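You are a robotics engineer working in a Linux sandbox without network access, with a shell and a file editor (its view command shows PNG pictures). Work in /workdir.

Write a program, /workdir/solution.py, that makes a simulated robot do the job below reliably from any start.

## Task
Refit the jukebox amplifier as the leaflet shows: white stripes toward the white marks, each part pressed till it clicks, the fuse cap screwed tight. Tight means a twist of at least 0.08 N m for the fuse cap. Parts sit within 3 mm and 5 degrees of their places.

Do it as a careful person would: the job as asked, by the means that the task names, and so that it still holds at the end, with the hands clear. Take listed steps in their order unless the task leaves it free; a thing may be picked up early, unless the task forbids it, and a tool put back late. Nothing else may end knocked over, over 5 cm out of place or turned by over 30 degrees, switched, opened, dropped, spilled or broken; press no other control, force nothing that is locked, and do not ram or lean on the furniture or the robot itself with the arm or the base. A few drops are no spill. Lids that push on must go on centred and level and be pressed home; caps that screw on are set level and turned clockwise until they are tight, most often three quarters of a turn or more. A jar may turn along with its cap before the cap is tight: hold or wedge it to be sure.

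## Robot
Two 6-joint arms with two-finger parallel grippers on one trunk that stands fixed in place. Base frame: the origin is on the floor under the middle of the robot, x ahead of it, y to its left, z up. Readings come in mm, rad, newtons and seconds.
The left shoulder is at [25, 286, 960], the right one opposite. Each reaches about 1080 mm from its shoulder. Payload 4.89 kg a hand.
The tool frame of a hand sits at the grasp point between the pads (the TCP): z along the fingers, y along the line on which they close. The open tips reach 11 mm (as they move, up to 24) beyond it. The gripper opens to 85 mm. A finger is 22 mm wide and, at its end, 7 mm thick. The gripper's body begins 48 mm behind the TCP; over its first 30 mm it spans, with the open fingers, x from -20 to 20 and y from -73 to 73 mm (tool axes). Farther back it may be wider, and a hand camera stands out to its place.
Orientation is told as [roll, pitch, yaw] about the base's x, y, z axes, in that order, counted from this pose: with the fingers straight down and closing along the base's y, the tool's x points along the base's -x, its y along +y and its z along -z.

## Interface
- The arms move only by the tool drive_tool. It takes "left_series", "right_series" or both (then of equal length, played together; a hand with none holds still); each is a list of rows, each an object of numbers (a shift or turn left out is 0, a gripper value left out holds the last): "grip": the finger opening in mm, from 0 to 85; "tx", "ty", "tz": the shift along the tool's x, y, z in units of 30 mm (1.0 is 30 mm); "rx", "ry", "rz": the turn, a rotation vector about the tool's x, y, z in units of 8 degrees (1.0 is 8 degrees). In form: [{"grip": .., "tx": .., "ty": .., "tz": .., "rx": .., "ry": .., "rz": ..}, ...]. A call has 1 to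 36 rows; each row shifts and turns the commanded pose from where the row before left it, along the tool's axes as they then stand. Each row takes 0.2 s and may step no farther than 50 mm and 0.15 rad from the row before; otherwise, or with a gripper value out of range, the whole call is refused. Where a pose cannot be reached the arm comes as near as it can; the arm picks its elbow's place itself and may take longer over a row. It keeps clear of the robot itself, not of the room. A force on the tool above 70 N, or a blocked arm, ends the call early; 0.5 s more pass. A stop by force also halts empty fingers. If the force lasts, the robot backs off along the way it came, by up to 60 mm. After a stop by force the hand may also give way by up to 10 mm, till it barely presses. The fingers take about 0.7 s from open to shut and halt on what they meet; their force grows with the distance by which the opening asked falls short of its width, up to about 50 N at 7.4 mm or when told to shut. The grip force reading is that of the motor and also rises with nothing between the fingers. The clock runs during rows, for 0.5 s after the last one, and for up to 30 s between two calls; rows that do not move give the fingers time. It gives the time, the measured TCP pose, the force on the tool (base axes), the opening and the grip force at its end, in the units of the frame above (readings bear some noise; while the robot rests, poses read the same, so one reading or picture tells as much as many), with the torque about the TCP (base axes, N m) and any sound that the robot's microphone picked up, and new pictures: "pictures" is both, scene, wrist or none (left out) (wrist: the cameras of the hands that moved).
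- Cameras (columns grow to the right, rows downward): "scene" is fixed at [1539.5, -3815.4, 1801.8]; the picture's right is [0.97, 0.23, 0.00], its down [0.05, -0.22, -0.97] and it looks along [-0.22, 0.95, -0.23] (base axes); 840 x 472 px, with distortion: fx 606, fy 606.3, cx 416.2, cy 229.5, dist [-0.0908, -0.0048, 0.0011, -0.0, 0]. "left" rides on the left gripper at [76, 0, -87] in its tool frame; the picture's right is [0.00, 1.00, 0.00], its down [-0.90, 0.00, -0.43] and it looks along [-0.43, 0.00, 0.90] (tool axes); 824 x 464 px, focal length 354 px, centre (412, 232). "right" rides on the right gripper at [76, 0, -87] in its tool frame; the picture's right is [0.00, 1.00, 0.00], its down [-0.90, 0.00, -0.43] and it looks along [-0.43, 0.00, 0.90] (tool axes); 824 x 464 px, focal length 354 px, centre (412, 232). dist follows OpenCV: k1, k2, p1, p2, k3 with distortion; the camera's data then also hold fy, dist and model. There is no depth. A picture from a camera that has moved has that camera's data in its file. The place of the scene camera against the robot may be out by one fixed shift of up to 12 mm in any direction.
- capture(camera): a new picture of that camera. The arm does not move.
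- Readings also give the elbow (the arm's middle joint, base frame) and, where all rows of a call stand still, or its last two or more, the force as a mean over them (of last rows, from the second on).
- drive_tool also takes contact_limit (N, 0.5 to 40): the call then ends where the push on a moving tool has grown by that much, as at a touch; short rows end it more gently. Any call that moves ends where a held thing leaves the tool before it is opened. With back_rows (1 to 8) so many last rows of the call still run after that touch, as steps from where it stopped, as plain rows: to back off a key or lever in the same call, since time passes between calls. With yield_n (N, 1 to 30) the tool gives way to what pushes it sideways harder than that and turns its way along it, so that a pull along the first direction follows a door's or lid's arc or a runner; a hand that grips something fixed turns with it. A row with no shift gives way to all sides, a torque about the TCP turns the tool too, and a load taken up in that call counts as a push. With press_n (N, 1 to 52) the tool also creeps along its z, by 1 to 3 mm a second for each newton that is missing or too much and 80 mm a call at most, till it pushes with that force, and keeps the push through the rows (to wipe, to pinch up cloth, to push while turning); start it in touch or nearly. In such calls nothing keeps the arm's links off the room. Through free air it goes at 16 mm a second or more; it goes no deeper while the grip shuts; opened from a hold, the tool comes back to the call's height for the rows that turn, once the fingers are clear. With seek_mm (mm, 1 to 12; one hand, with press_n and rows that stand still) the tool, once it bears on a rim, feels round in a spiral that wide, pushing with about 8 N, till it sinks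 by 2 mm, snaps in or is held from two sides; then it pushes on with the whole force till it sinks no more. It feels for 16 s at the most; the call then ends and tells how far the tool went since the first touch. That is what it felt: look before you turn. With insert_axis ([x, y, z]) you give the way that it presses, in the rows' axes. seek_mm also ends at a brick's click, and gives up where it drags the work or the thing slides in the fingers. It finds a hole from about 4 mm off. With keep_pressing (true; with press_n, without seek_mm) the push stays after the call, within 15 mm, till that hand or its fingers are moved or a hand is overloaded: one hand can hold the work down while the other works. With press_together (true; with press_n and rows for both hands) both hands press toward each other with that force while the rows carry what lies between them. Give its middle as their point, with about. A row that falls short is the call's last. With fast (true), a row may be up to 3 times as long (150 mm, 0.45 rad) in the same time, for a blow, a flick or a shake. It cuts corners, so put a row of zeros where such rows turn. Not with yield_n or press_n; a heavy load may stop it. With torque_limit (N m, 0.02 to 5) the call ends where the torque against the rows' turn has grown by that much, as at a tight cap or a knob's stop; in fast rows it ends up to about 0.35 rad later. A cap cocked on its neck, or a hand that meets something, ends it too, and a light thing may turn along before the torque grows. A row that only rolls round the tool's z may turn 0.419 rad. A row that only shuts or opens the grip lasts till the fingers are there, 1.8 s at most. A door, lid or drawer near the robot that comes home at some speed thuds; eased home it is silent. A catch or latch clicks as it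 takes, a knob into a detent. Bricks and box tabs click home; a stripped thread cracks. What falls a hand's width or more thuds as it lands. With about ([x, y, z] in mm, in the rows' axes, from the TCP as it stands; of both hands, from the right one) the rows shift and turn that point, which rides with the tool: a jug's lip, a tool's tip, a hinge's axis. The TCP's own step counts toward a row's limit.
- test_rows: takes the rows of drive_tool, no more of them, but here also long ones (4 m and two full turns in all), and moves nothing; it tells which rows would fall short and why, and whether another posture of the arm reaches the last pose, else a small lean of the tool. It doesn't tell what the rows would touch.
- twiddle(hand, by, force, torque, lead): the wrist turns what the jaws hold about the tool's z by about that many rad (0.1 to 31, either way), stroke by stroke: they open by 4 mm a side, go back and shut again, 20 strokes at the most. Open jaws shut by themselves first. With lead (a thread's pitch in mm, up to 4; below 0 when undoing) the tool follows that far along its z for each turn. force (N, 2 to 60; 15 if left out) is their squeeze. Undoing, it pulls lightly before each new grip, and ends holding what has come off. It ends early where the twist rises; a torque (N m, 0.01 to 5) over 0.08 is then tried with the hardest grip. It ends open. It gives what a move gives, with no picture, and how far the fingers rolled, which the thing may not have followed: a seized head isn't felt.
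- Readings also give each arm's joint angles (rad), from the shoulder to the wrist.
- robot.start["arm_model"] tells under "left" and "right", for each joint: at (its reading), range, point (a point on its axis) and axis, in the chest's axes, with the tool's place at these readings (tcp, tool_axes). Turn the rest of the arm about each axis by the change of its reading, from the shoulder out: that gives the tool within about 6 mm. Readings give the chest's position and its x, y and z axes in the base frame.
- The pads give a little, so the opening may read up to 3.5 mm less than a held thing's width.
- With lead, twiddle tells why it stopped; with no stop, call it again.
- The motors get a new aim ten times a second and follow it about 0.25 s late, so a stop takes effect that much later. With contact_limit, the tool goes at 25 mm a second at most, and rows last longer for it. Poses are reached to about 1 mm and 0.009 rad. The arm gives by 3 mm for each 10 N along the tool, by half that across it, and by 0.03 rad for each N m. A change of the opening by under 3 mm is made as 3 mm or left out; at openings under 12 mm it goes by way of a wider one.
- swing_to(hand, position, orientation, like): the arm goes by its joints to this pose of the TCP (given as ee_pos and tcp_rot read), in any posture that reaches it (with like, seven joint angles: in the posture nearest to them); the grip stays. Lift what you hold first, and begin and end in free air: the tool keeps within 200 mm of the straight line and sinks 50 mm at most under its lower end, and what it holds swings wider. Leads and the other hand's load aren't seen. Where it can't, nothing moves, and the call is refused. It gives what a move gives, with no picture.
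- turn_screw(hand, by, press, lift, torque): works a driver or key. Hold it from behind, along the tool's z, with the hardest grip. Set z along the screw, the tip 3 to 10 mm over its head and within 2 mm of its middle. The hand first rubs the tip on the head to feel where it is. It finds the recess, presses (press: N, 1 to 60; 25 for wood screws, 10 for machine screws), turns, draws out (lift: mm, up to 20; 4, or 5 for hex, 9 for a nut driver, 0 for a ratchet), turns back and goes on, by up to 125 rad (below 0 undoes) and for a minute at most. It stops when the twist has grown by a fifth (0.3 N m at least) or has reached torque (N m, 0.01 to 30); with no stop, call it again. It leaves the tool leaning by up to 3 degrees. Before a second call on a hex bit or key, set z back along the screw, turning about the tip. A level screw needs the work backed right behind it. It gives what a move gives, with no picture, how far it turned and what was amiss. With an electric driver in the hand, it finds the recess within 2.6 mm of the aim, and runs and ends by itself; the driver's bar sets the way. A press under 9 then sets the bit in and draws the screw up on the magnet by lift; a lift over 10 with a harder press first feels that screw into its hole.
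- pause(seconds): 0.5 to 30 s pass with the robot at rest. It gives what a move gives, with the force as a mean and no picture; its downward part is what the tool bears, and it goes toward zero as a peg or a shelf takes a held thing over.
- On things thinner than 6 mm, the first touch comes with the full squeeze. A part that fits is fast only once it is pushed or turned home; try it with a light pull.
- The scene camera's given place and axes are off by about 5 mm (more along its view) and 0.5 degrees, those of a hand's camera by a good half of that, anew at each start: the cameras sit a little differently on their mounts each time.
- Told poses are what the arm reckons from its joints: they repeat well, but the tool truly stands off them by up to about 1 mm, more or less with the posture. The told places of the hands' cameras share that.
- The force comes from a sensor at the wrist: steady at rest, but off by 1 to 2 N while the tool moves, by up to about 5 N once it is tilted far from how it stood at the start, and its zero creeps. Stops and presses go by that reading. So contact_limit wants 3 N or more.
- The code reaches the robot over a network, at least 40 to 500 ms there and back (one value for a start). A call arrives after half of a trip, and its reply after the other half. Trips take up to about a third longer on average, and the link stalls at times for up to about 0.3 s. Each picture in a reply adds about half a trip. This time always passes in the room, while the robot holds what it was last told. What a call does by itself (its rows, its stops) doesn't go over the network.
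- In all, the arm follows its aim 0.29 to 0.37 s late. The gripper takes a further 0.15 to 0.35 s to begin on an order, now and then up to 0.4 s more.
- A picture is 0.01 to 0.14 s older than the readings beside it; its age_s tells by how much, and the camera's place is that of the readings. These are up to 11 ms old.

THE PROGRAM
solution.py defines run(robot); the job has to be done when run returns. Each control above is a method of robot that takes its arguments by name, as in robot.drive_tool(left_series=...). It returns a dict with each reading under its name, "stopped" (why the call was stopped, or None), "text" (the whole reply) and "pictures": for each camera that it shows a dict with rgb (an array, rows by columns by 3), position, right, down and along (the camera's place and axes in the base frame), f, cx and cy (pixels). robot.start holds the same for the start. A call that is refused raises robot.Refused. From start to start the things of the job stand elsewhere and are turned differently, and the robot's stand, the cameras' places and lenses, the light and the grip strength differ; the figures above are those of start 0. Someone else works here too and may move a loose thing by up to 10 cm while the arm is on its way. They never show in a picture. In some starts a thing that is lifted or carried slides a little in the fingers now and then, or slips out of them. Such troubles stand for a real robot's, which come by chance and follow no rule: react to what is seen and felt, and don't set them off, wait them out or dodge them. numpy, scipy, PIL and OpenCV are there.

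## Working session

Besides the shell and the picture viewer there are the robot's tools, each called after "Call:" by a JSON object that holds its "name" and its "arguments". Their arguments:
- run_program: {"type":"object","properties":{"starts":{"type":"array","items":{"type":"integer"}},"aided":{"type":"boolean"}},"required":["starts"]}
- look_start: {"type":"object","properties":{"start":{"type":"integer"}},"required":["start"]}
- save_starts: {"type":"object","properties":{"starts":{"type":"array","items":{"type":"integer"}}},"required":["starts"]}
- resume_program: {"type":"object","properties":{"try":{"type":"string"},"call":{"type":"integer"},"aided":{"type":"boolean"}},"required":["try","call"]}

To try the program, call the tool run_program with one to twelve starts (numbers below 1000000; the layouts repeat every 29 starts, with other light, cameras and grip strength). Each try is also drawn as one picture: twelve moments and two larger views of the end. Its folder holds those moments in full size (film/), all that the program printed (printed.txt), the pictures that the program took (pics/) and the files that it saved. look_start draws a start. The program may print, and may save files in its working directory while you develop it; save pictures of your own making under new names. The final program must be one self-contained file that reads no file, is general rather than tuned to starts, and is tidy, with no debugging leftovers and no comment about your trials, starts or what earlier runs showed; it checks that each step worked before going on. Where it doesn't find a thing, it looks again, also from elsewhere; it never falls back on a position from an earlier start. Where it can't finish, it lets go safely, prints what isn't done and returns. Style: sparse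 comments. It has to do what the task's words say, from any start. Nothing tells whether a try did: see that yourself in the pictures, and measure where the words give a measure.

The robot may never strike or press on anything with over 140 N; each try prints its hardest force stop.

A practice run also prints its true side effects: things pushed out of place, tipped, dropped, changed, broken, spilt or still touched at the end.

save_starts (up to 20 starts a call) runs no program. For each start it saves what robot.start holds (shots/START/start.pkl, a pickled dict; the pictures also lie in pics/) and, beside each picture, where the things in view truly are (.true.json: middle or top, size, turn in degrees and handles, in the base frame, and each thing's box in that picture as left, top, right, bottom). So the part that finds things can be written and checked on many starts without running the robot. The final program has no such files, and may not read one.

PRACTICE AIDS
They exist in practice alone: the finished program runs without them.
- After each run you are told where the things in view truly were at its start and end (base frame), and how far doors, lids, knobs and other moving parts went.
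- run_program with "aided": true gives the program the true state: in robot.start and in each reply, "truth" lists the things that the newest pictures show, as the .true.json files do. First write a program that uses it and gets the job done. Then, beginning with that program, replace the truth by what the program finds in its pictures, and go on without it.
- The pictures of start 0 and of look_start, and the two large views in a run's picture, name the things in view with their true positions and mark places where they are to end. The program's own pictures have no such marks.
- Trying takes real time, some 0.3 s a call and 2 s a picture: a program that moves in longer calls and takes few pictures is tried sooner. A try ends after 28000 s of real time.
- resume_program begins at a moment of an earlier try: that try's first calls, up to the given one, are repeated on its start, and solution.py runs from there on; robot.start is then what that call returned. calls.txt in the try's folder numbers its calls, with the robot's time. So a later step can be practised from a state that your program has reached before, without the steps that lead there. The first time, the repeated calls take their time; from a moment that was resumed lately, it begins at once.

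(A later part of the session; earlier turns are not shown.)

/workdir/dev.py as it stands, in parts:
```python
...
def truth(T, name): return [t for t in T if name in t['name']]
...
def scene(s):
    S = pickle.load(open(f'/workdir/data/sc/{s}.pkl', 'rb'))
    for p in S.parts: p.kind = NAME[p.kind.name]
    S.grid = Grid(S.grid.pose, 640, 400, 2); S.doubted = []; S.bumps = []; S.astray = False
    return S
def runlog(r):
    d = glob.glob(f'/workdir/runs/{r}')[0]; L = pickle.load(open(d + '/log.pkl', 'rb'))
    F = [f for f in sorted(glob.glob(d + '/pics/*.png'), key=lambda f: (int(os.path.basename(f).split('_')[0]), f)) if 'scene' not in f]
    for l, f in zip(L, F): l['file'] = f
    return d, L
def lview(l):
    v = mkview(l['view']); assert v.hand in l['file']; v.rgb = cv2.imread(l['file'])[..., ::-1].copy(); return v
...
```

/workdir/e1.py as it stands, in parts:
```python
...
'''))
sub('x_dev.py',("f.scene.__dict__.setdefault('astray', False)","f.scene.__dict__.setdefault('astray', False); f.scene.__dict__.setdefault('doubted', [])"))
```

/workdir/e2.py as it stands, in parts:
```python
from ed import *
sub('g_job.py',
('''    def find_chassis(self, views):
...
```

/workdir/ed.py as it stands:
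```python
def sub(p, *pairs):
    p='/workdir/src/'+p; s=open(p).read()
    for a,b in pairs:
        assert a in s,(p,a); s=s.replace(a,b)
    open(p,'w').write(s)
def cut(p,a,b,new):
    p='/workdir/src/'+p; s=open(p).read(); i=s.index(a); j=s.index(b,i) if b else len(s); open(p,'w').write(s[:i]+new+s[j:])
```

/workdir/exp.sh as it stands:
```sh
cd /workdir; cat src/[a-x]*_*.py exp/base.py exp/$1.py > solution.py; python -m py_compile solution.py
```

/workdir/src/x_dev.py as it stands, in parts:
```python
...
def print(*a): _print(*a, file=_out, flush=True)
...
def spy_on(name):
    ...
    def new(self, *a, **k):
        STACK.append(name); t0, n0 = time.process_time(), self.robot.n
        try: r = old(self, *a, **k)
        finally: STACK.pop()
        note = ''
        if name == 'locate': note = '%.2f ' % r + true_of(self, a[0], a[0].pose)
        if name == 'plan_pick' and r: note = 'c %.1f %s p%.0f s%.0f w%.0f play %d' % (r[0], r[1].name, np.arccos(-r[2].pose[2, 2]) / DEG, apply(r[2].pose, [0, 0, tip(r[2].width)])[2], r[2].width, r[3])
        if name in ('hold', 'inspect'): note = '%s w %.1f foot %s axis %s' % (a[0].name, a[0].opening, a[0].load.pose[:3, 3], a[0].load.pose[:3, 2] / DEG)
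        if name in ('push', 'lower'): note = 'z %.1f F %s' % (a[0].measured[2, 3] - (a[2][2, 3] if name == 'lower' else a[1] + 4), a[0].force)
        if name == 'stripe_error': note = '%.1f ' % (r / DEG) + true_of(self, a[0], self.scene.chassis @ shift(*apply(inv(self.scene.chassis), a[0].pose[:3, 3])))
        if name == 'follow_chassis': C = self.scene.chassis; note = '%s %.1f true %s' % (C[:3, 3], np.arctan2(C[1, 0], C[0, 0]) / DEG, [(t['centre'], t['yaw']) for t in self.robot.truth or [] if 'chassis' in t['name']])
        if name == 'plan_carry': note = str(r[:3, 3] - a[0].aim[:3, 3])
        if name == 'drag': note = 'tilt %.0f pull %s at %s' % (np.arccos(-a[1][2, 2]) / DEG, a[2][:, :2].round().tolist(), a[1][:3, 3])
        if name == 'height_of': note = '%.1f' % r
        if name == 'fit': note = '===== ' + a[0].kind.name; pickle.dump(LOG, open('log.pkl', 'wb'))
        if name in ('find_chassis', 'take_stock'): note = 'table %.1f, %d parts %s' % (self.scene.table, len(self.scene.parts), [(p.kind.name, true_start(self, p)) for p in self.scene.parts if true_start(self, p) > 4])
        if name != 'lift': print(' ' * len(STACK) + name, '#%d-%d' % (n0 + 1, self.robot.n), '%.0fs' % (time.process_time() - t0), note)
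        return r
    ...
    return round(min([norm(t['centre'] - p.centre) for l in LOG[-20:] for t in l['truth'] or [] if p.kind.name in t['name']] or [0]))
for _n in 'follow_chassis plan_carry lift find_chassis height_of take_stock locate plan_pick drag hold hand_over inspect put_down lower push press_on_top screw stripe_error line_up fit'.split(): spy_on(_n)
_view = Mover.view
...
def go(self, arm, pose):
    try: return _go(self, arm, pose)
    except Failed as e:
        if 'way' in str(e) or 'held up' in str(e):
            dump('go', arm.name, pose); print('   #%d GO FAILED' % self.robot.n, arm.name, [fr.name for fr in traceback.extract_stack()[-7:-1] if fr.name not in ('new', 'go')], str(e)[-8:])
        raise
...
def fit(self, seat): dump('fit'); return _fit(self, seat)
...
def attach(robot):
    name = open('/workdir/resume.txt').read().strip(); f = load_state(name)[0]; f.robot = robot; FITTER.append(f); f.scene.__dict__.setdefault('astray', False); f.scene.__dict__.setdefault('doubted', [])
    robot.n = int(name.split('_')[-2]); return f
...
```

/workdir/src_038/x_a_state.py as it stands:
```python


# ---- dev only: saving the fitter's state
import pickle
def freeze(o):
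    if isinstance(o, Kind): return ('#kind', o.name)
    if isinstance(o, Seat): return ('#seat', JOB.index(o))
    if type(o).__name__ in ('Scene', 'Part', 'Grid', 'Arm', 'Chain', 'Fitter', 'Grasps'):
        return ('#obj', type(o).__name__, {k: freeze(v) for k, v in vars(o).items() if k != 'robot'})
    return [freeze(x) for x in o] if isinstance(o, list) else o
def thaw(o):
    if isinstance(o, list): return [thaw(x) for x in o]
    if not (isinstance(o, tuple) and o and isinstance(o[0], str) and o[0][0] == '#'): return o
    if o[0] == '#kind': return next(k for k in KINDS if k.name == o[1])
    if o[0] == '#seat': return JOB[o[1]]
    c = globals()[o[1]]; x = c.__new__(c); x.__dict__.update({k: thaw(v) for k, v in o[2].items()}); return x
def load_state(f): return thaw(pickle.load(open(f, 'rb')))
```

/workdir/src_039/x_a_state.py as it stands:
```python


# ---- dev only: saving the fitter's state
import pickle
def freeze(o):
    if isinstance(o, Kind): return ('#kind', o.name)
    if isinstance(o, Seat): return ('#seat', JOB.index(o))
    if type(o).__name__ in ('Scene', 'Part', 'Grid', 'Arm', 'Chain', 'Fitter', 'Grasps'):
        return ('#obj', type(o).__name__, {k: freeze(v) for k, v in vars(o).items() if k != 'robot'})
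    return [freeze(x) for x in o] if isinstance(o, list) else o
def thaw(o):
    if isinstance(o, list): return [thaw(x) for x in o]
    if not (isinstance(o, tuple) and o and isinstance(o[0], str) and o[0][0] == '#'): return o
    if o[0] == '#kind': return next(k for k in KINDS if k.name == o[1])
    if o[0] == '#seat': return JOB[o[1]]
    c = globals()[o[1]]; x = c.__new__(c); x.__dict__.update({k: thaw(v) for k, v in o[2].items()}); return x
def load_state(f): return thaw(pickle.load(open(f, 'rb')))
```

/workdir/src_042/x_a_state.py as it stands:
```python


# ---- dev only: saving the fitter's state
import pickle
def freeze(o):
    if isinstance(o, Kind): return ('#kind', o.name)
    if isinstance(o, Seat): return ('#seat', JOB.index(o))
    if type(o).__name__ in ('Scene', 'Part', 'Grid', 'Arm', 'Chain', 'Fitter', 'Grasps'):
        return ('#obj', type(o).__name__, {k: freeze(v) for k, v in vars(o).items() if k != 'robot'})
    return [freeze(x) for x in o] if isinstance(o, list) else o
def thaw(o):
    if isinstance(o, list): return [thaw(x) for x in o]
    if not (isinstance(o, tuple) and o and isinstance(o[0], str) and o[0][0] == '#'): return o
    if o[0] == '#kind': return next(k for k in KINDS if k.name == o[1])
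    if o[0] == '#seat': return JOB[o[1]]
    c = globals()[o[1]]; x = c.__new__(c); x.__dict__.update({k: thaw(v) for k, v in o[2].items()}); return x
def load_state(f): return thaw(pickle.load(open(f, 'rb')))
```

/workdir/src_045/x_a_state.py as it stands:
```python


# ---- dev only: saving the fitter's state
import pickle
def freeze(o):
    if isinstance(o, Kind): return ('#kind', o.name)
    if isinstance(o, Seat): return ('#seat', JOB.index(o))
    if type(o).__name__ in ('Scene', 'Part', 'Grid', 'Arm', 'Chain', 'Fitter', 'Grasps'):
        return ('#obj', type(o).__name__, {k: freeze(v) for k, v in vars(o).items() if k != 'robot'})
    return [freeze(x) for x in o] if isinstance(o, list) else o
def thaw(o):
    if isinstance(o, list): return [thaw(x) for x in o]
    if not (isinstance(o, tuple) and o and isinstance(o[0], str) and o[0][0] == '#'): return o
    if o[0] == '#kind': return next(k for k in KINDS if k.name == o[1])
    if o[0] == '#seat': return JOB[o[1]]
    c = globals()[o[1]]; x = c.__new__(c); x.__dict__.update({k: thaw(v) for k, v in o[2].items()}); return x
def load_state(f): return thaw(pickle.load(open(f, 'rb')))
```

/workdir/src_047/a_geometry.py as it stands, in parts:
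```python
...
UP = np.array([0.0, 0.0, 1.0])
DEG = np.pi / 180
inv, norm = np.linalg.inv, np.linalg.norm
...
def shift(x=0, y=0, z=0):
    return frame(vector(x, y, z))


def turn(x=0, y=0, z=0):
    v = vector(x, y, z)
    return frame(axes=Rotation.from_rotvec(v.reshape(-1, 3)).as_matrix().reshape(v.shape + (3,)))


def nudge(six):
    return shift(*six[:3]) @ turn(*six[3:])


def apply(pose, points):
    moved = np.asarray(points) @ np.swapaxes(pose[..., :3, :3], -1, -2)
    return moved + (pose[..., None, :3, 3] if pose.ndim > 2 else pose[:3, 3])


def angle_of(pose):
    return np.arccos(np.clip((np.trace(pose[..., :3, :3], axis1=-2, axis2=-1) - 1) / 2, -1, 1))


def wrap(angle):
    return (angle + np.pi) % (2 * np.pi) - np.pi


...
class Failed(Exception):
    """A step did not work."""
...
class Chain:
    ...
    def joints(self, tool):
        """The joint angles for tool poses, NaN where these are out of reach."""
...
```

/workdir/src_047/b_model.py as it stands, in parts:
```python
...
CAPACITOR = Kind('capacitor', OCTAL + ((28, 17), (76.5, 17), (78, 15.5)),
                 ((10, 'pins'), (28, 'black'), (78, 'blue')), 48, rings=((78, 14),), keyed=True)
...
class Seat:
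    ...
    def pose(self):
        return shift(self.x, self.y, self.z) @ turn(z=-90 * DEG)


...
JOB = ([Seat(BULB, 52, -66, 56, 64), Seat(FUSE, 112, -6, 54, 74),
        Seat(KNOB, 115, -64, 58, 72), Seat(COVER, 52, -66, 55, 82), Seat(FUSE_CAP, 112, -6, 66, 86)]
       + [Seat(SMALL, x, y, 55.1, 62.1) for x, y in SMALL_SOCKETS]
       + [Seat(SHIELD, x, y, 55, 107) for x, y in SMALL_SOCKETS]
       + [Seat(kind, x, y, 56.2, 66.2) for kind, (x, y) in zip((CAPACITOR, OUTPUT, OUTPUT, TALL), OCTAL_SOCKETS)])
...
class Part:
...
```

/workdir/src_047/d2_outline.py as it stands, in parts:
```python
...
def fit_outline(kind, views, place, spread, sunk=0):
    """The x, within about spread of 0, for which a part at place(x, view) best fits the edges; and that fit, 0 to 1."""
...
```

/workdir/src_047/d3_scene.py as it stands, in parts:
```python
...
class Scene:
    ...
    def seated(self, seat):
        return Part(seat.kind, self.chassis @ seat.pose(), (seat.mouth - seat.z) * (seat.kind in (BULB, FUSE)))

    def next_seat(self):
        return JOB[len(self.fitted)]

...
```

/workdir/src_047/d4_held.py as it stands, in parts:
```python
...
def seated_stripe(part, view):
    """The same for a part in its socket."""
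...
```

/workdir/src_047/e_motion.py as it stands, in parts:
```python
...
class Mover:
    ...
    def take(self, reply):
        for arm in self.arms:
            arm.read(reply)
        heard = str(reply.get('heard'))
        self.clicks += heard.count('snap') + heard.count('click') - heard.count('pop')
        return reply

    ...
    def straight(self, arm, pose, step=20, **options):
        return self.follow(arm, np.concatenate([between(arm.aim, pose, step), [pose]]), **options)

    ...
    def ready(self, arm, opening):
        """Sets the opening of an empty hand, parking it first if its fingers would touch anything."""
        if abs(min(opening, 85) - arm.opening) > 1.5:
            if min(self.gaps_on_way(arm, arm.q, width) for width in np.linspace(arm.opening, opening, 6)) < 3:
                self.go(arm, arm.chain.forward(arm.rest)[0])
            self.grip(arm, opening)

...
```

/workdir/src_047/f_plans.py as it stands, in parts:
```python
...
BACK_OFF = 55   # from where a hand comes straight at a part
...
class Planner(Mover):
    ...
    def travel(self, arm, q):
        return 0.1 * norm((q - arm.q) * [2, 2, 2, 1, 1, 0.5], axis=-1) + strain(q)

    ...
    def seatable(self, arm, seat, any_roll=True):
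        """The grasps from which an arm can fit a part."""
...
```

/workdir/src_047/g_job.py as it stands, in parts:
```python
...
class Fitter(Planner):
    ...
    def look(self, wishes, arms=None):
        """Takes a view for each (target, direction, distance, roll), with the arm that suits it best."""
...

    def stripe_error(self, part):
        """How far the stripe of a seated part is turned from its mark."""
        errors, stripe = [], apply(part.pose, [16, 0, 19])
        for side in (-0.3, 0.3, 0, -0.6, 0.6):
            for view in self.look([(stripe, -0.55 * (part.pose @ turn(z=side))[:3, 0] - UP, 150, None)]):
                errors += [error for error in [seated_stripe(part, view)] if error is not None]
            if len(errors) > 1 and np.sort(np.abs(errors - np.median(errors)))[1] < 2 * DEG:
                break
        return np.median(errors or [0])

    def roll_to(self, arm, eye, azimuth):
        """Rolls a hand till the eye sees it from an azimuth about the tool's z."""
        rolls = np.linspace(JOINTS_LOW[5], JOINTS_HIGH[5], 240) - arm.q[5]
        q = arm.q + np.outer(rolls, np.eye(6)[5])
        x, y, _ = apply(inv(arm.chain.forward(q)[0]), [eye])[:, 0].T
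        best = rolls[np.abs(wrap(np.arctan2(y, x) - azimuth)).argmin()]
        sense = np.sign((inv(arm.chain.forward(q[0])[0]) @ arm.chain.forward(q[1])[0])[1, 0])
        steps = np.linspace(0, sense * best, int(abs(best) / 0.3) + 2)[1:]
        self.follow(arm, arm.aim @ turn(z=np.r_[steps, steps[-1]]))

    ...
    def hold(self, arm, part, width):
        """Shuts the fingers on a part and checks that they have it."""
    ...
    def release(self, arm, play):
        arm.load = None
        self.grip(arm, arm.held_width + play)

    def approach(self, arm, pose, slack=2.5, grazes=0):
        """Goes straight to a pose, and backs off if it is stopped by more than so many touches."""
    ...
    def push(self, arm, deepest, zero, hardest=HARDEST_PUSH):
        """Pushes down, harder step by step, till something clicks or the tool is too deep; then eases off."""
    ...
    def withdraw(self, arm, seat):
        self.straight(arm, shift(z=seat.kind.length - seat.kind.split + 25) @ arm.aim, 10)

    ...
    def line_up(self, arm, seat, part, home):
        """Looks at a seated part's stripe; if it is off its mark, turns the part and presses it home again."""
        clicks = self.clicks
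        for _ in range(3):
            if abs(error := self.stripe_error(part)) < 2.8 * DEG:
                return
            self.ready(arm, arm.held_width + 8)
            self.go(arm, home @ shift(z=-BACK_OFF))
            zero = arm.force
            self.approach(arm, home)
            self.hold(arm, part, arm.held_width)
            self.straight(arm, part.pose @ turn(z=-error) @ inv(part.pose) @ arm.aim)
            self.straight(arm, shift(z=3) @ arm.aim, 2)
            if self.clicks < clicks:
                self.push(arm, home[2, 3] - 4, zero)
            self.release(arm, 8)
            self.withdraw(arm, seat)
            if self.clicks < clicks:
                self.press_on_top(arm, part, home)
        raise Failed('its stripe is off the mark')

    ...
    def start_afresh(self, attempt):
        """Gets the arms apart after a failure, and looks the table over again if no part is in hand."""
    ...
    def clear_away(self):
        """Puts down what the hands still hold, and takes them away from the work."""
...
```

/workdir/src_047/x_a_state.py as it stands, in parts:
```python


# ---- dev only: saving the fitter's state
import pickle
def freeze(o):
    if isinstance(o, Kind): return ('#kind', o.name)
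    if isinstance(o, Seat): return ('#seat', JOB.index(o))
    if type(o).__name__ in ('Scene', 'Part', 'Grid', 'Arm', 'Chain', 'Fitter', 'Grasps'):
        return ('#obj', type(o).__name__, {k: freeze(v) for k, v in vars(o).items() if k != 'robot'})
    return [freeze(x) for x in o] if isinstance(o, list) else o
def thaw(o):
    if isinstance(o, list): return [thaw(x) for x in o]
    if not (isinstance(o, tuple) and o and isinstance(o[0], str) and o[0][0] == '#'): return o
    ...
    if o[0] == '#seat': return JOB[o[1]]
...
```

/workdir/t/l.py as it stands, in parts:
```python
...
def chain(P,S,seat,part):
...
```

```bash
cd /workdir && grep -B6 -A12 "small valve: the fingers missed" runs/047_start312/trace.txt | cut -c1-150; echo; grep -B5 -A9 "small valve: something" runs/047_start313/trace.txt | cut -c1-150; echo; grep -B22 "===== capacitor" runs/047_start308/trace.txt | cut -c1-150;  grep -B4 -A4 "knob: the fingers" runs/047_start206/trace.txt | cut -c1-150; cat t/final.py; for r in 038 039 042 045; do ./py t/final.py $r | grep "^0"; done
```

```text
   #312 l {} z 837.1 F [-7.8, 2.4, 33.1] w 20.4 snap  None
 push #310-315 0s z 1.0 F [1.9 1.3 4.9]
fit #267-317 7s ===== small valve
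 locate #318-322 1s 0.39 err [-1.5  0.4 -0.8] tilt 90/90 yaw 134/-46.0
 plan_pick #323-322 3s c 1.7 left p90 s14 w21 play 16
    still 0.38 err [-1.5  0.4 -0.8] tilt 90/90 yaw 134/-46.0
small valve: the fingers missed it
 follow_chassis #331-335 0s [750.5 161.8 729.6] -46.7 true [([750.0, 162.0, 787.0], -47.0)]
 take_stock #336-353 19s table 729.6, 8 parts [('valve shield', 7)]
 locate #354-357 1s 0.45 err [-1.4  0.7 -0.7] tilt 91/90 yaw -46/-137.0
 plan_pick #358-357 3s c 3.5 right p90 s14 w21 play 5
    still 0.48 err [-1.4  0.7 -0.7] tilt 91/90 yaw -46/-137.0
   #361 r {'contact_limit': 6} z 769.9 F [0.7, -0.7, 2.0] w 26.0    the force on the tool changed by as much as 
   #362 r {'contact_limit': 6} z 769.9 F [0.3, -0.6, 1.6] w 26.0    the force on the tool changed by as much as 
small valve: something is in the way
 follow_chassis #368-372 0s [750.5 161.8 729.6] -46.7 true [([750.0, 162.0, 787.0], -47.0)]
 take_stock #373-389 20s table 729.6, 8 parts [('valve shield', 6), ('valve shield', 6)]
 locate #390-396 1s 0.49 err [-1.  -1.6 -0.3] tilt 90/90 yaw 46/-50.0
 plan_pick #397-396 3s c 1.7 right p105 s14 w21 play 8

 locate #352-362 1s 0.42 err [-1.8  1.2 -0.1] tilt 89/90 yaw 132/-48.0
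 plan_pick #363-362 4s c 1.6 right p105 s14 w21 play 8
    still 0.45 err [-1.8  1.2 -0.1] tilt 89/90 yaw 132/-48.0
   #366 r {'contact_limit': 6} z 766.3 F [-1.3, -0.1, 2.2] w 28.3    the force on the tool changed by as much as 
   #367 r {'contact_limit': 6} z 766.3 F [-1.2, 0.2, 1.0] w 28.3    the force on the tool changed by as much as 
small valve: something is in the way
 follow_chassis #370-377 0s [761.9 157.6 730.1] -49.2 true [([762.0, 157.0, 787.0], -49.0)]
 take_stock #378-394 22s table 730.1, 8 parts []
 locate #395-398 1s 0.44 err [1.5 0.2 1. ] tilt 86/90 yaw 20/-159.0
 plan_pick #399-398 1s c 0.9 right p105 s14 w21 play 16
    still 0.42 err [1.5 0.2 1. ] tilt 86/90 yaw 20/-159.0
 hold #403-403 0s right w 20.8 foot [12.7 -0.  16.3] axis [-55.3   0.   14.9]
  plan_carry #404-403 0s [14.8  6.1 35. ]
  plan_carry #405-404 1s [-45.9 110.9  10. ]
    fit_held 0.66 moved [2.3 0.  0. ] err [-1.6  0.  -0.2] tilt 54/56 yaw 76/-104.0

    still 0.73 err [ 0.3  0.  -0.3] tilt 90/90 yaw 133/-152.0
 hold #590-590 0s right w 34.0 foot [-32.4   0.    6.4] axis [55.3 -0.  15. ]
  plan_carry #591-590 0s [11.3 11.3 35. ]
  plan_carry #592-591 1s [55.4 23.  10. ]
    fit_held 0.77 moved [-0.2  0.   0.1] err [ 0.3  0.3 -0.1] tilt 72/72 yaw 131/170.0
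  hold #600-600 0s left w 33.6 foot [ 0.5  0.  75.2] axis [ -0.4  -0.  -57.3]
 hand_over #593-602 1s 
    fit_held 0.72 moved [-0.4 -0.  -0.5] err [1.  0.7 0.6] tilt 44/44 yaw -169/-85.0
    stripe -0.5
 inspect #603-620 3s left w 33.6 foot [ 0.3  0.  74.7] axis [ -0.6  -0.1 -57.3]
    sockets [ 0.2 -0.4] err [ 0.6 -1.2  2. ] tilt 0/3 yaw -134/-44.0
   #628 l {'contact_limit': 3.5} z 872.2 F [0.2, -0.9, 1.5] w 33.6    the force on the tool changed by as much as 
  push #629-633 0s z -1.7 F [-1.  -1.2  9.5]
   #634 l {'press_n': 10, 'seek_mm': 4} z 866.4 F [1.4, -0.6, 2.0] w 33.6  [-3.6, -3.1, -5.6]  it sank and bears again, or is held from two
 lower #621-634 1s z 4.5 F [ 1.4 -0.6  2. ]
   #637 l {} z 862.7 F [-2.9, 0.8, 22.3] w 33.6 snap  None
 push #635-639 0s z 0.8 F [-0.3 -2.2  8.8]
 follow_chassis #642-646 0s [767.3 148.9 731.1] -44.1 true [([767.0, 149.0, 787.0], -44.0)]
    stripe 0.0
    stripe 0.3
  stripe_error #647-650 0s 0.1 err [1.6 1.7 0.3] tilt 0/4 yaw -44/-44.0
 line_up #647-650 0s 
fit #581-650 23s ===== capacitor
fit #89-123 3s ===== fuse
 locate #124-127 0s 0.59 err [ 0.4  0.2 -0.7] tilt 0/0 yaw -41/141.0
 plan_pick #128-127 1s c 0.1 left p0 s4 w30 play 16
    still 0.61 err [ 0.4  0.2 -0.7] tilt 0/0 yaw -41/141.0
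volume knob: the fingers missed it
 follow_chassis #138-142 0s [742.5 171.4 731. ] -41.3 true [([742.0, 171.0, 787.0], -41.0)]
 take_stock #143-160 20s table 731.0, 13 parts []
 locate #161-165 0s 0.50 err [-1.2 -0.2  0.6] tilt 1/0 yaw -41/138.0
 plan_pick #166-165 1s c 0.1 left p0 s4 w30 play 16
from dev import *
import collections
rows=collections.defaultdict(list)
for pat in sys.argv[1:]:
  for d in sorted(glob.glob('/workdir/runs/'+pat+'*')):
    L=pickle.load(open(d+'/log.pkl','rb')); last={}
    C=None
    for l in L:
        T=l['truth'] or []
        for t in truth(T,'chassis'): C=shift(*t['centre'][:2],730)@turn(z=t['yaw']*DEG); cy=t['yaw']
        if C is None: continue
        for k,seat in enumerate(JOB):
            if k>l['seat'] or (k==l['seat'] and (l['loads'] or not {'stripe_error','height_of'}&set(l['tag']))): continue
            c=apply(C@seat.pose(),[0,0,seat.kind.length/2])
            for t in truth(T,'cartridge' if seat.kind is FUSE else seat.kind.name):
                if norm(t['centre']-c)<12: last[k]=(apply(inv(C),t['centre'])-apply(inv(C),c),t['tilt'],wrap((t['yaw']-cy)*DEG)/DEG if seat.kind.keyed else 0)
    for k,(e,tilt,yaw) in last.items():
        rows[JOB[k].kind.name].append((*e,tilt,yaw))
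        if np.hypot(tilt,yaw)>2.9 or norm(e)>2: print(os.path.basename(d),JOB[k].kind.name,e.round(1),tilt,round(yaw,1))
for k,r in rows.items():
    r=np.array(r); print(k,len(r),'mean',r.mean(0).round(1),'max',np.abs(r).max(0).round(1))
045_start35 capacitor [1.4 0.8 0.8] 3 0.0
045_start35 output valve [ 0.5 -1.  -0.2] 0 -3.0
045_start87 output valve [-0.4 -0.7 -0.2] 0 -3.0
```

```bash
cd /workdir && sed -n '/^def fit_outline/,/^def fit_part/p' src/d2_outline.py && cat > t/w.py <<'EOF'
from dev import *
import collections
res=collections.defaultdict(list)
for pat in sys.argv[1:]:
  for d in sorted(glob.glob('/workdir/runs/'+pat+'*')):
    _,L=runlog(os.path.basename(d)); groups=[]
    for l in L:
        if l['tag'][-1:]==('stripe_error',):
            if groups and groups[-1][-1]['seat']==l['seat'] and l['n']-groups[-1][-1]['n']<6: groups[-1].append(l)
            else: groups.append([l])
    for g in groups:
        seat=JOB[g[0]['seat']]; pose=g[0]['chassis']@seat.pose(); V=[lview(l) for l in g]
        x,sc=fit_outline(seat.kind,V,lambda x,_: pose@nudge([*x,0]),[0.6,0.6,0.5,0.04,0.04])
        c=apply(pose,[0,0,seat.kind.length/2]); t=min(truth(g[-1]['truth'],seat.kind.name),key=lambda t:norm(t['centre']-c))
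        a=norm(x[3:])/DEG; res[seat.kind.name].append(a)
        if a>1.5 or t['tilt']>0: print(os.path.basename(d),seat.kind.name,len(V),x[:3],x[3:]/DEG,'%.1f'%a,'sc %.2f'%sc,'true',t['tilt'])
for k,r in res.items(): print(k,len(r),np.percentile(r,[50,90,100]))
EOF
./py t/w.py 045 047
```

```text
def fit_outline(kind, views, place, spread, sunk=0):
    """The x, within about spread of 0, for which a part at place(x, view) best fits the edges; and that fit, 0 to 1."""
    spread = np.asarray(spread, float)
    x, score, offsets = 0 * spread, 0, np.arange(-30, 30.1, 0.5)
    random = np.random.default_rng(0)
    for width in (1.0, 0.3):
        profiles, levers = [], []
        for view in views:
            pose = place(x, view)
            points, tangents = outline(kind, apply(inv(pose), view.camera[:3, 3]), sunk)
            pixels = view.project(apply(pose, points))
            normals = unit(view.project(apply(pose, points + 0.1 * tangents)) - pixels)[:, ::-1] * [1, -1]
            shown = sample(view.clear, pixels) > 0.99
            moved = [view.project(apply(place(x + step, view), points)) - pixels for step in np.diag(spread / 10)]
            profiles.append(edges_across(view, pixels[shown], normals[shown], offsets))
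            levers.append(10 * (np.array(moved) * normals).sum(-1).T[shown])
        profiles, levers = np.vstack(profiles), np.vstack(levers)
        if len(levers) < 20:
            return x, 0
        rows, best, scatter = np.arange(len(levers)), 0 * x, width * np.eye(len(x))
        for _ in range(8):
            soft = ndimage.gaussian_filter1d(profiles, 0.7 + 0.5 * np.sqrt(((levers @ scatter) ** 2).sum(1).mean()))
            tries = np.vstack([best, best + random.normal(size=(300, len(x))) @ scatter.T])
            at = np.clip(np.rint(2 * tries @ levers.T).astype(int) + 60, 0, 120)
            gain = soft[rows, at].mean(1) / soft.max(1).mean() - 0.02 * ((tries + x / spread) ** 2).sum(1)
            elite = tries[np.argsort(-gain)[:25]]
            best, scatter = elite[:8].mean(0), np.linalg.cholesky(1.3 * np.cov(elite.T) + 1e-6 * np.eye(len(x)))
        at = np.clip(np.rint(2 * levers @ best).astype(int) + 60, 0, 120)
        x, score = x + best * spread, ndimage.maximum_filter1d(profiles, 3)[rows, at].mean()
    return x, score


def fit_part(kind, views, pose, spread, sunk=0):
045_start30 capacitor 2 [ 0.3   0.18 -0.45] [-0.45 -1.37] 1.4 sc 0.75 true 1
045_start30 output valve 2 [ 0.17  0.04 -0.16] [ 0.38 -1.66] 1.7 sc 0.69 true 0
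045_start35 capacitor 2 [-0.29 -0.21 -0.36] [ 0.1  -3.35] 3.4 sc 0.74 true 3
045_start37 capacitor 2 [ 0.3   0.01 -0.03] [-1.06  0.48] 1.2 sc 0.68 true 2
045_start37 tall valve 2 [ 0.17  0.12 -0.29] [0.07 1.66] 1.7 sc 0.65 true 0
045_start48 output valve 1 [0.07 0.02 0.1 ] [ 1.   -1.92] 2.2 sc 0.68 true 0
045_start48 output valve 2 [ 0.07 -0.01  0.13] [ 0.37 -1.61] 1.6 sc 0.63 true 0
045_start48 output valve 2 [0.34 0.24 0.05] [ 0.44 -1.91] 2.0 sc 0.67 true 0
045_start53 capacitor 2 [ 0.22 -0.25 -0.12] [0.57 1.47] 1.6 sc 0.60 true 0
045_start53 output valve 2 [-0.48  0.43 -0.03] [ 0.62 -2.62] 2.7 sc 0.68 true 0
045_start63 capacitor 2 [ 0.27 -0.2  -0.5 ] [ 1.01 -0.6 ] 1.2 sc 0.75 true 1
045_start63 output valve 2 [-0.12 -0.45  0.18] [0.9  1.26] 1.6 sc 0.70 true 0
045_start63 output valve 2 [ 0.21 -0.14 -0.09] [-0.47 -1.78] 1.8 sc 0.66 true 0
045_start72 capacitor 2 [-0.04  0.1  -0.1 ] [-2.17 -1.97] 2.9 sc 0.76 true 3
045_start72 capacitor 2 [-0.05  0.06 -0.13] [-2.07 -2.37] 3.1 sc 0.76 true 3
045_start72 output valve 2 [ 0.25 -0.08 -0.02] [ 0.28 -2.06] 2.1 sc 0.71 true 0
045_start87 capacitor 2 [ 0.2   0.22 -0.41] [-0.35 -0.87] 0.9 sc 0.69 true 1
045_start87 output valve 2 [ 0.38 -0.04 -0.08] [ 0.3  -2.36] 2.4 sc 0.74 true 0
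047_start208 tall valve 2 [ 0.17 -0.13 -0.09] [-0.16 -1.52] 1.5 sc 0.68 true 0
047_start303 tall valve 2 [ 0.21  0.07 -0.08] [-1.31 -0.75] 1.5 sc 0.63 true 0
047_start308 capacitor 2 [ 0.21  0.08 -0.21] [-0.29  3.01] 3.0 sc 0.77 true 4
047_start309 output valve 1 [ 0.23 -0.    0.04] [-0.54  1.64] 1.7 sc 0.73 true 0
047_start309 output valve 2 [0.14 0.12 0.  ] [ 0.31 -1.48] 1.5 sc 0.63 true 0
047_start312 capacitor 2 [ 0.23 -0.07 -0.29] [-0.36 -0.64] 0.7 sc 0.69 true 1
047_start313 tall valve 2 [ 0.23 -0.06 -0.06] [ 0.98 -1.15] 1.5 sc 0.62 true 0
047_start314 capacitor 2 [-0.15  0.42  0.33] [ 0.3  -0.99] 1.0 sc 0.73 true 1
047_start34 capacitor 2 [ 0.07 -0.2  -0.25] [ 0.85 -0.04] 0.8 sc 0.75 true 1
047_start34 output valve 2 [-0.13 -0.24  0.05] [ 0.22 -1.83] 1.8 sc 0.65 true 0
047_start34 tall valve 2 [-0.03 -0.19  0.03] [-0.2  -1.76] 1.8 sc 0.70 true 0
capacitor 22 [0.89 3.02 3.36]
output valve 46 [1.04 1.9  2.69]
tall valve 25 [1.01 1.52 1.77]
```

```bash
cd /workdir && ls runs/047_start308/state_06* && cat > exp/lean.py <<'EOF'

def resumed(robot):
    f = attach(robot); seat = f.scene.fitted.pop(); part = f.scene.seated(seat); f.scene.parts.append(part); arm = f.arms[0]
    def measure(tag):
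        stripe = apply(part.pose, [16, 0, 19])
        V = [v for side in (-0.3, 0.3) for v in f.look([(stripe, -0.55 * (part.pose @ turn(z=side))[:3, 0] - UP, 150, None)])]
        x, sc = fit_outline(seat.kind, V, lambda x, _: part.pose @ nudge([*x, 0]), [0.6, 0.6, 0.5, 0.06, 0.06])
        print('MEASURE', tag, x[:3], x[3:] / DEG, [(t['name'][:9], t['centre'], t['tilt'], t['yaw']) for t in robot.truth if 'capac' in t['name'] or 'chassis' in t['name']], f.clicks)
        return turn(*x[3:], 0)
    error = measure('first')
    g = f.seatable(arm, seat, False); g = g[np.argmin(g.cost + f.travel(arm, arm.chain.joints(part.pose @ g.pose)))]
    home = part.pose @ g.pose
    for k in range(2):
        clicks = f.clicks; askew = part.pose @ error @ inv(part.pose) @ home
        f.ready(arm, g.width + 10); f.go(arm, askew @ shift(z=-BACK_OFF)); zero = arm.force
        f.approach(arm, askew); f.hold(arm, part, g.width); print('held', arm.force - zero)
        if k: f.straight(arm, part.pose @ turn(z=6 * DEG) @ inv(part.pose) @ arm.aim); print('twisted', arm.force - zero)
        f.straight(arm, home); print('righted', arm.force - zero, robot.last['left_torque'])
        f.straight(arm, shift(z=3) @ arm.aim, 2); print('raised', arm.force - zero)
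        if f.clicks < clicks: f.push(arm, home[2, 3] - 4, zero)
        f.release(arm, 8); f.withdraw(arm, seat)
        error = measure('after %d' % k)
        if angle_of(error) < 1.5 * DEG: break
EOF
bash exp.sh lean; echo /workdir/runs/047_start308/state_0650_fit.pkl > resume.txt; sed -n 648,652p runs/047_start308/calls.txt
```

```text
runs/047_start308/state_0650_fit.pkl
648 1538.6 s capture
649 1541.2 s drive_tool
650 1541.2 s capture
651 1546.7 s drive_tool
652 1550.6 s drive_tool
```

Call:
{"name": "resume_program", "arguments": {"try": "047_start308", "call": 650, "aided": true}}

```text
start 308: the program ran to its end; ended at 1570 s after 17 calls; force stops 0; side effects: none; picture: runs/048_start308/film.png
truly, at the start (base frame, mm): amplifier chassis middle [767.0, 149.0, 787.0], turned -44.0 degrees; cartridge fuse middle [793.0, -124.0, 750.0], turned -45.0 degrees; small valve middle [711.0, -7.0, 740.0], turned 111.0 degrees; valve shield middle [566.0, 118.0, 744.0], turned -77.0 degrees; small valve middle [979.0, -57.0, 740.0], turned -165.0 degrees; valve shield middle [473.0, 328.0, 744.0], turned 162.0 degrees; small valve middle [1037.0, -78.0, 740.0], turned -151.0 degrees; valve shield middle [443.0, 102.0, 744.0], turned -56.0 degrees; capacitor middle [643.0, -51.0, 747.0], turned -152.0 degrees; tall valve middle [811.0, -267.0, 750.0], turned 98.0 degrees; output valve middle [678.0, -126.0, 746.0], turned -48.0 degrees; output valve middle [522.0, 51.0, 746.0], turned 172.0 degrees; fuse cap middle [588.0, 310.0, 742.0], turned -11.0 degrees; pilot bulb middle [642.0, 25.0, 735.0], turned 125.0 degrees; lamp cover middle [573.0, 238.0, 741.0], turned -48.0 degrees; volume knob middle [559.0, -23.0, 740.0], turned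 -7.0 degrees
truly, at the end (base frame, mm): amplifier chassis middle [767.0, 149.0, 787.0], turned -44.0 degrees; valve shield middle [715.0, 110.0, 815.0], turned 178.0 degrees; valve shield middle [636.0, 186.0, 815.0], turned -53.0 degrees; valve shield middle [676.0, 148.0, 815.0], turned -17.0 degrees; capacitor middle [814.0, 197.0, 826.0], turned -44.0 degrees; tall valve middle [811.0, -267.0, 750.0], turned 98.0 degrees; output valve middle [678.0, -126.0, 746.0], turned -48.0 degrees; output valve middle [522.0, 51.0, 746.0], turned 172.0 degrees; fuse cap middle [843.0, 66.0, 809.0], turned 67.0 degrees; lamp cover middle [758.0, 65.0, 804.0], turned -79.0 degrees; volume knob middle [805.0, 23.0, 798.0], turned 170.0 degrees; amplifier leaflet middle [895.0, 331.0, 863.0], turned -43.0 degrees; valve block middle [875.0, -119.0, 739.0], turned -45.0 degrees
fitted 11
```

```bash
cd /workdir && cut -c1-220 runs/048_start308/trace.txt
```

```text
MEASURE first [ 0.1  0.1 -0.1] [-0.2  3.3] [('amplifier', [767.0, 149.0, 787.0], 0, -44.0), ('capacitor', [813.0, 196.0, 826.0], 4, -44.0)] 10
hold #658-658 0s left w 34.0 foot [-0.4  0.  71.8] axis [ -2.4  -0.  -57.2]
held [ 0.1 -0.2  0.9]
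righted [-0.3 -1.3  0.2] [0.22, -0.01, 0.0]
raised [-0.2 -0.6 -7.9]
MEASURE after 0 [0.1 0.  0. ] [ 0.1 -0.1] [('amplifier', [767.0, 149.0, 787.0], 0, -44.0), ('capacitor', [814.0, 197.0, 826.0], 1, -44.0)] 10
cpu 4 clock 1570.3
```

```bash
cd /workdir && cat > t/w.py <<'EOF'
from dev import *
import collections
res=collections.defaultdict(list)
for pat in sys.argv[1:]:
  for d in sorted(glob.glob('/workdir/runs/'+pat+'*')):
    _,L=runlog(os.path.basename(d)); groups=[]
    for l in L:
        if l['tag'][-1:]==('stripe_error',):
            if groups and groups[-1][-1]['seat']==l['seat'] and l['n']-groups[-1][-1]['n']<9: groups[-1].append(l)
            else: groups.append([l])
    for g in groups:
        seat=JOB[g[0]['seat']]; C=g[0]['chassis']; pose=C@seat.pose(); V=[lview(l) for l in g]; part=Part(seat.kind,pose)
        x,sc=fit_outline(seat.kind,V,lambda x,_: pose@nudge([*x,0]),[0.6,0.6,0.5,0.05,0.05])
        c=apply(pose,[0,0,seat.kind.length/2]); t=min(truth(g[-1]['truth'],seat.kind.name),key=lambda t:norm(t['centre']-c))
        ty=wrap(t['yaw']*DEG-np.arctan2(C[1,0],C[0,0]))/DEG
        old=[e for e in (seated_stripe(part,v) for v in V) if e is not None]
        p2=Part(seat.kind,pose@turn(*x[3:],0)); new=[e for e in (seated_stripe(p2,v) for v in V) if e is not None]
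        a=norm(x[3:])/DEG; eo,en=np.median(old or [0])/DEG-ty,np.median(new or [0])/DEG-ty; res[seat.kind.name].append((a,abs(eo),abs(en)))
        if a>2.2 or t['tilt']>1 or max(abs(eo),abs(en))>2: print(os.path.basename(d),seat.kind.name,len(V),len(old),len(new),x[3:]/DEG,'%.1f'%a,'true',t['tilt'],'yaw %.1f err old %.1f new %.1f'%(ty,eo,en))
for k,r in res.items(): print(k,len(r),np.percentile(r,[50,90,100],axis=0).T.round(1).tolist())
EOF
./py t/w.py 042 045 047
```

```text
042_start44 tall valve 2 2 2 [0.7  1.46] 1.6 true 0 yaw -0.5 err old -3.0 new -1.3
042_start58 tall valve 1 1 1 [ 1.15 -0.52] 1.3 true 0 yaw -0.9 err old 0.8 new 2.6
045_start35 capacitor 2 2 2 [ 0.09 -3.58] 3.6 true 3 yaw 0.4 err old -0.7 new -0.6
045_start35 output valve 2 2 2 [-0.37 -3.13] 3.2 true 0 yaw -0.6 err old 0.6 new 0.6
045_start37 capacitor 2 2 2 [-1.08  0.52] 1.2 true 2 yaw -0.7 err old -1.1 new -0.1
045_start37 tall valve 2 2 2 [-0.23  3.18] 3.2 true 0 yaw -0.7 err old -0.6 new -0.3
045_start53 output valve 2 2 2 [1.15 0.08] 1.2 true 0 yaw -0.2 err old -1.4 new -3.2
045_start53 output valve 2 2 2 [ 0.56 -2.89] 2.9 true 0 yaw 0.9 err old 0.1 new 0.4
045_start53 tall valve 2 2 2 [ 0.27 -0.84] 0.9 true 0 yaw 3.9 err old -0.6 new -2.0
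045_start72 capacitor 2 2 2 [-2.19 -2.01] 3.0 true 3 yaw -3.2 err old 0.3 new -0.4
045_start72 capacitor 2 2 2 [-2.08 -2.35] 3.1 true 3 yaw -0.2 err old 0.7 new -1.1
047_start304 tall valve 2 2 2 [-0.02 -0.02] 0.0 true 0 yaw -0.2 err old -2.1 new -1.9
047_start308 capacitor 2 2 2 [-0.27  3.1 ] 3.1 true 4 yaw 0.1 err old -0.0 new 0.6
capacitor 31 [[0.9, 3.0, 3.6], [0.6, 0.8, 2.0], [0.3, 1.0, 1.6]]
output valve 62 [[1.1, 1.9, 3.2], [0.5, 1.0, 1.6], [0.3, 0.7, 3.2]]
tall valve 33 [[1.3, 1.8, 3.2], [0.5, 1.8, 3.0], [0.8, 1.6, 2.6]]
```

```bash
cd /workdir && cat > e3.py <<'EOF'
from ed import *
cut('g_job.py','    def stripe_error(self, part):','    def roll_to(','''    def misfit(self, part):
        """The lean of a seated part, and how far its stripe is turned from its mark. Glass shows a lean less well."""
        views, errors, stripe = [], [], apply(part.pose, [16, 0, 19])
        for side in (-0.3, 0.3, 0, -0.6, 0.6):
            for view in self.look([(stripe, -0.55 * (part.pose @ turn(z=side))[:3, 0] - UP, 150, None)]):
                views.append(view)
                errors += [error for error in [seated_stripe(part, view)] if error is not None]
            if len(errors) > 1 and np.sort(np.abs(errors - np.median(errors)))[1] < 2 * DEG:
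                break
        x, _ = fit_outline(part.kind, views, lambda x, _: part.pose @ nudge([*x, 0]), [0.6, 0.6, 0.5, 0.05, 0.05])
        shows = part.kind is CAPACITOR or norm(x[3:]) > 4.5 * DEG
        return turn(*x[3:] * shows, 0), np.median(errors or [0])

''')
sub('g_job.py',
('''        """Looks at a seated part's stripe; if it is off its mark, turns the part and presses it home again."""
        clicks = self.clicks
        for _ in range(3):
            if abs(error := self.stripe_error(part)) < 2.8 * DEG:
                return
            self.ready(arm, arm.held_width + 8)
            self.go(arm, home @ shift(z=-BACK_OFF))
            zero = arm.force
            self.approach(arm, home)
            self.hold(arm, part, arm.held_width)
            self.straight(arm, part.pose @ turn(z=-error) @ inv(part.pose) @ arm.aim)
''','''        """Sets a seated part right if it leans or its stripe is off the mark, and presses it home again."""
        clicks = self.clicks
        for slack in np.radians((2.7, 2.7, 3.6)):
            lean, error = self.misfit(part)
            if max(angle_of(lean), abs(error)) < slack:
                return
            askew = part.pose @ lean @ inv(part.pose) @ home
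            self.ready(arm, arm.held_width + 8)
            self.go(arm, askew @ shift(z=-BACK_OFF))
            zero = arm.force
            self.approach(arm, askew)
            self.hold(arm, part, arm.held_width)
            self.straight(arm, part.pose @ turn(z=-error) @ inv(part.pose @ lean) @ arm.aim)
'''),
("raise Failed('its stripe is off the mark')","raise Failed('it leans, or its stripe is off the mark')"))
sub('d2_outline.py',('''        profiles, levers = np.vstack(profiles), np.vstack(levers)
        if len(levers) < 20:
            return x, 0
''','''        if sum(map(len, levers)) < 20:
            return x, 0
        profiles, levers = np.vstack(profiles), np.vstack(levers)
'''))
sub('x_dev.py',("if name == 'stripe_error': note = '%.1f ' % (r / DEG)","if name == 'misfit': note = 'lean %.1f yaw %.1f ' % (angle_of(r[0]) / DEG, r[1] / DEG)"),("screw stripe_error","screw misfit"))
EOF
python e3.py; sed -i "s/{'stripe_error','height_of'}/{'stripe_error','misfit','height_of'}/" t/final.py
cat > exp/far.py <<'EOF'

def resumed(robot):
    f = attach(robot); f.take(robot.drive_tool(left_series=[{}], right_series=[{}]))
    for arm in f.arms: arm.aim = arm.measured
    f.start_afresh(1)
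    try: f.fit(f.scene.next_seat())
    except Failed as trouble: print('Stopped:', trouble)
    f.clear_away()
EOF
bash exp.sh far; ls runs/047_start208/state*; grep -n "=====" runs/047_start208/trace.txt | sed -n 6,8p; awk '$1>=470 && $1<=520' runs/046_start208/calls.txt | paste - - - - -
```

```text
runs/047_start208/state_0041_fit.pkl
runs/047_start208/state_0089_fit.pkl
runs/047_start208/state_0127_fit.pkl
runs/047_start208/state_0160_fit.pkl
runs/047_start208/state_0207_fit.pkl
runs/047_start208/state_0252_fit.pkl
runs/047_start208/state_0313_fit.pkl
runs/047_start208/state_0371_fit.pkl
runs/047_start208/state_0433_fit.pkl
runs/047_start208/state_0483_fit.pkl
runs/047_start208/state_0534_fit.pkl
runs/047_start208/state_0628_fit.pkl
runs/047_start208/state_0687_fit.pkl
runs/047_start208/state_0757_fit.pkl
runs/047_start208/state_0819_fit.pkl
96:fit #253-313 5s ===== small valve
114:fit #314-371 6s ===== small valve
135:fit #372-433 8s ===== small valve
470 1254.6 s capture	471 1256.9 s drive_tool	472 1257.0 s capture	473 1263.7 s drive_tool	474 1268.8 s drive_tool
475 1269.0 s capture	476 1270.8 s drive_tool	477 1270.9 s capture	478 1281.2 s drive_tool	479 1281.3 s capture
480 1283.6 s drive_tool	481 1283.8 s capture	482 1286.7 s drive_tool	483 1286.8 s capture	484 1289.4 s drive_tool
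485 1289.5 s capture	486 1292.0 s drive_tool	487 1292.2 s capture	488 1297.5 s drive_tool	489 1298.7 s drive_tool
490 1300.0 s drive_tool	491 1301.1 s drive_tool	492 1306.4 s drive_tool	493 1306.5 s capture	494 1308.6 s drive_tool
495 1308.7 s capture	496 1315.3 s drive_tool	497 1320.7 s drive_tool	498 1320.9 s capture	499 1328.8 s drive_tool
500 1329.0 s capture	501 1355.5 s drive_tool	502 1355.6 s capture	503 1358.5 s drive_tool	504 1359.7 s drive_tool
505 1360.0 s capture	506 1363.6 s drive_tool	507 1364.8 s drive_tool	508 1369.9 s drive_tool	509 1370.1 s capture
510 1372.0 s drive_tool	511 1372.2 s capture	512 1382.3 s drive_tool	513 1382.5 s capture	514 1385.1 s drive_tool
515 1385.3 s capture	516 1390.5 s drive_tool	517 1391.6 s drive_tool	518 1396.3 s drive_tool	519 1396.5 s capture
520 1398.8 s drive_tool				
```

```bash
cd /workdir && echo /workdir/runs/047_start208/state_0371_fit.pkl > resume.txt
```

```text
(no output)
```

Call:
{"name": "resume_program", "arguments": {"try": "046_start208", "call": 499, "aided": true}}

```text
start 208: the program ran to its end; ended at 1712 s after 165 calls; force stops 0; side effects: none; picture: runs/049_start208/film.png
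truly, at the start (base frame, mm): amplifier chassis middle [789.0, 77.0, 787.0], turned 140.0 degrees; cartridge fuse middle [832.0, -226.0, 750.0], turned -42.0 degrees; small valve middle [781.0, -195.0, 740.0], turned 16.0 degrees; valve shield middle [653.0, -166.0, 744.0], turned 27.0 degrees; valve shield middle [519.0, 178.0, 744.0], turned -153.0 degrees; valve shield middle [401.0, 142.0, 744.0], turned -132.0 degrees; capacitor middle [974.0, -385.0, 747.0], turned -19.0 degrees; tall valve middle [828.0, -319.0, 750.0], turned 44.0 degrees; output valve middle [697.0, -47.0, 746.0], turned -174.0 degrees; output valve middle [586.0, -112.0, 746.0], turned 105.0 degrees; fuse cap middle [583.0, 81.0, 742.0], turned 171.0 degrees; pilot bulb middle [524.0, 2.0, 735.0], turned -31.0 degrees; lamp cover middle [596.0, -13.0, 741.0], turned -64.0 degrees; volume knob middle [664.0, 289.0, 740.0], turned 91.0 degrees
truly, at the end (base frame, mm): amplifier chassis middle [789.0, 77.0, 787.0], turned 140.0 degrees; small valve middle [880.0, 84.0, 811.0], turned 40.0 degrees; valve shield middle [653.0, -166.0, 744.0], turned 27.0 degrees; small valve middle [922.0, 49.0, 811.0], turned -105.0 degrees; small valve middle [838.0, 120.0, 811.0], turned -7.0 degrees; valve shield middle [401.0, 142.0, 744.0], turned -132.0 degrees; capacitor middle [974.0, -385.0, 747.0], turned -19.0 degrees; tall valve middle [828.0, -319.0, 750.0], turned 44.0 degrees; output valve middle [697.0, -47.0, 746.0], turned -174.0 degrees; output valve middle [586.0, -112.0, 746.0], turned 105.0 degrees; fuse cap middle [707.0, 154.0, 809.0], turned -87.0 degrees; lamp cover middle [792.0, 161.0, 804.0], turned -76.0 degrees; volume knob middle [742.0, 200.0, 798.0], turned 80.0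 degrees
fitted 8
```

```bash
cd /workdir && cut -c1-200 runs/049_start208/trace.txt | head -90
```

```text
follow_chassis #377-383 0s [789.1  76.8 729.9] 139.9 true [([789.0, 77.0, 787.0], 140.0)]
take_stock #384-415 18s table 729.9, 8 parts [('valve shield', 7), ('valve shield', 5)]
 locate #416-421 1s 0.54 err [ 0.8 -0.6 -0.4] tilt 92/90 yaw -113/-24.0
 plan_pick #422-421 0s 
   #424 r {'contact_limit': 3} z 769.2 F [0.7, 2.6, -0.4] w 0.0   stopped in row 20 (right hand): the force on the tool changed by as much as was asked; the commanded pose now lies on the row's line, 
 drag #422-428 0s tilt 48 pull [[-24.0, -55.0], [-15.0, 6.0]] at [1074.6  -98.1  769.8]
 take_stock #429-451 17s table 729.9, 8 parts [('valve shield', 7), ('valve shield', 7)]
 locate #452-455 1s 0.47 err [-0.1 -0.1  0.7] tilt 91/90 yaw -109/-19.0
 plan_pick #456-455 0s 
   #458 r {'contact_limit': 3} z 772.1 F [1.1, 3.3, -0.4] w 0.0    the force on the tool changed by as much as 
 drag #456-462 0s tilt 55 pull [[-19.0, -57.0], [-0.0, 0.0]] at [1076.1  -96.4  774.3]
 take_stock #463-482 16s table 729.9, 8 parts [('valve shield', 6), ('valve shield', 7)]
 locate #483-490 1s 0.48 err [0.5 0.  0.6] tilt 93/90 yaw -102/169.0
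 plan_pick #491-490 0s c 11.4 right p120 s17 w21 play 5
    still 0.47 err [0.5 0.  0.6] tilt 93/90 yaw -102/169.0
 hold #495-495 0s right w 19.6 foot [-16.7   0.   18.2] axis [49.7 -0.  28.4]
  plan_carry #496-495 0s [-14.8  -6.1  35. ]
  plan_carry #497-496 0s [-166.3  -68.9   10. ]
    fit_held 0.57 moved [-1.2  0.1  1.8] err [-0.3 -0.1 -0.6] tilt 49/47 yaw 173/-16.0
  hold #508-508 0s left w 20.8 foot [ 0.7 -0.  54.5] axis [ -0.1   0.  -57.3]
 hand_over #498-510 1s 
    fit_held 0.61 moved [ 0.3  0.1 -0.9] err [-1.  -0.3  0.2] tilt 41/40 yaw -159/13.0
 inspect #511-522 1s left w 20.4 foot [ 1.5  0.2 53.6] axis [ -1.1  -0.2 -57.3]
    sockets [-0.3 -0. ] err [-0.2 -0.7  0.1] tilt 0/1 yaw 180/-7.0
   #527 l {'contact_limit': 3.5} z 840.0 F [-1.7, -0.6, 0.0] w 20.4    the force on the tool changed by as much as 
 lower #523-527 0s z 1.4 F [-1.7 -0.6  0. ]
   #530 l {} z 838.7 F [-10.8, 1.2, 25.9] w 20.4 snap  None
 push #528-533 0s z 0.1 F [-2.5 -0.1  7.3]
fit #416-535 38s ===== small valve
cpu 58 clock 1711.9
```

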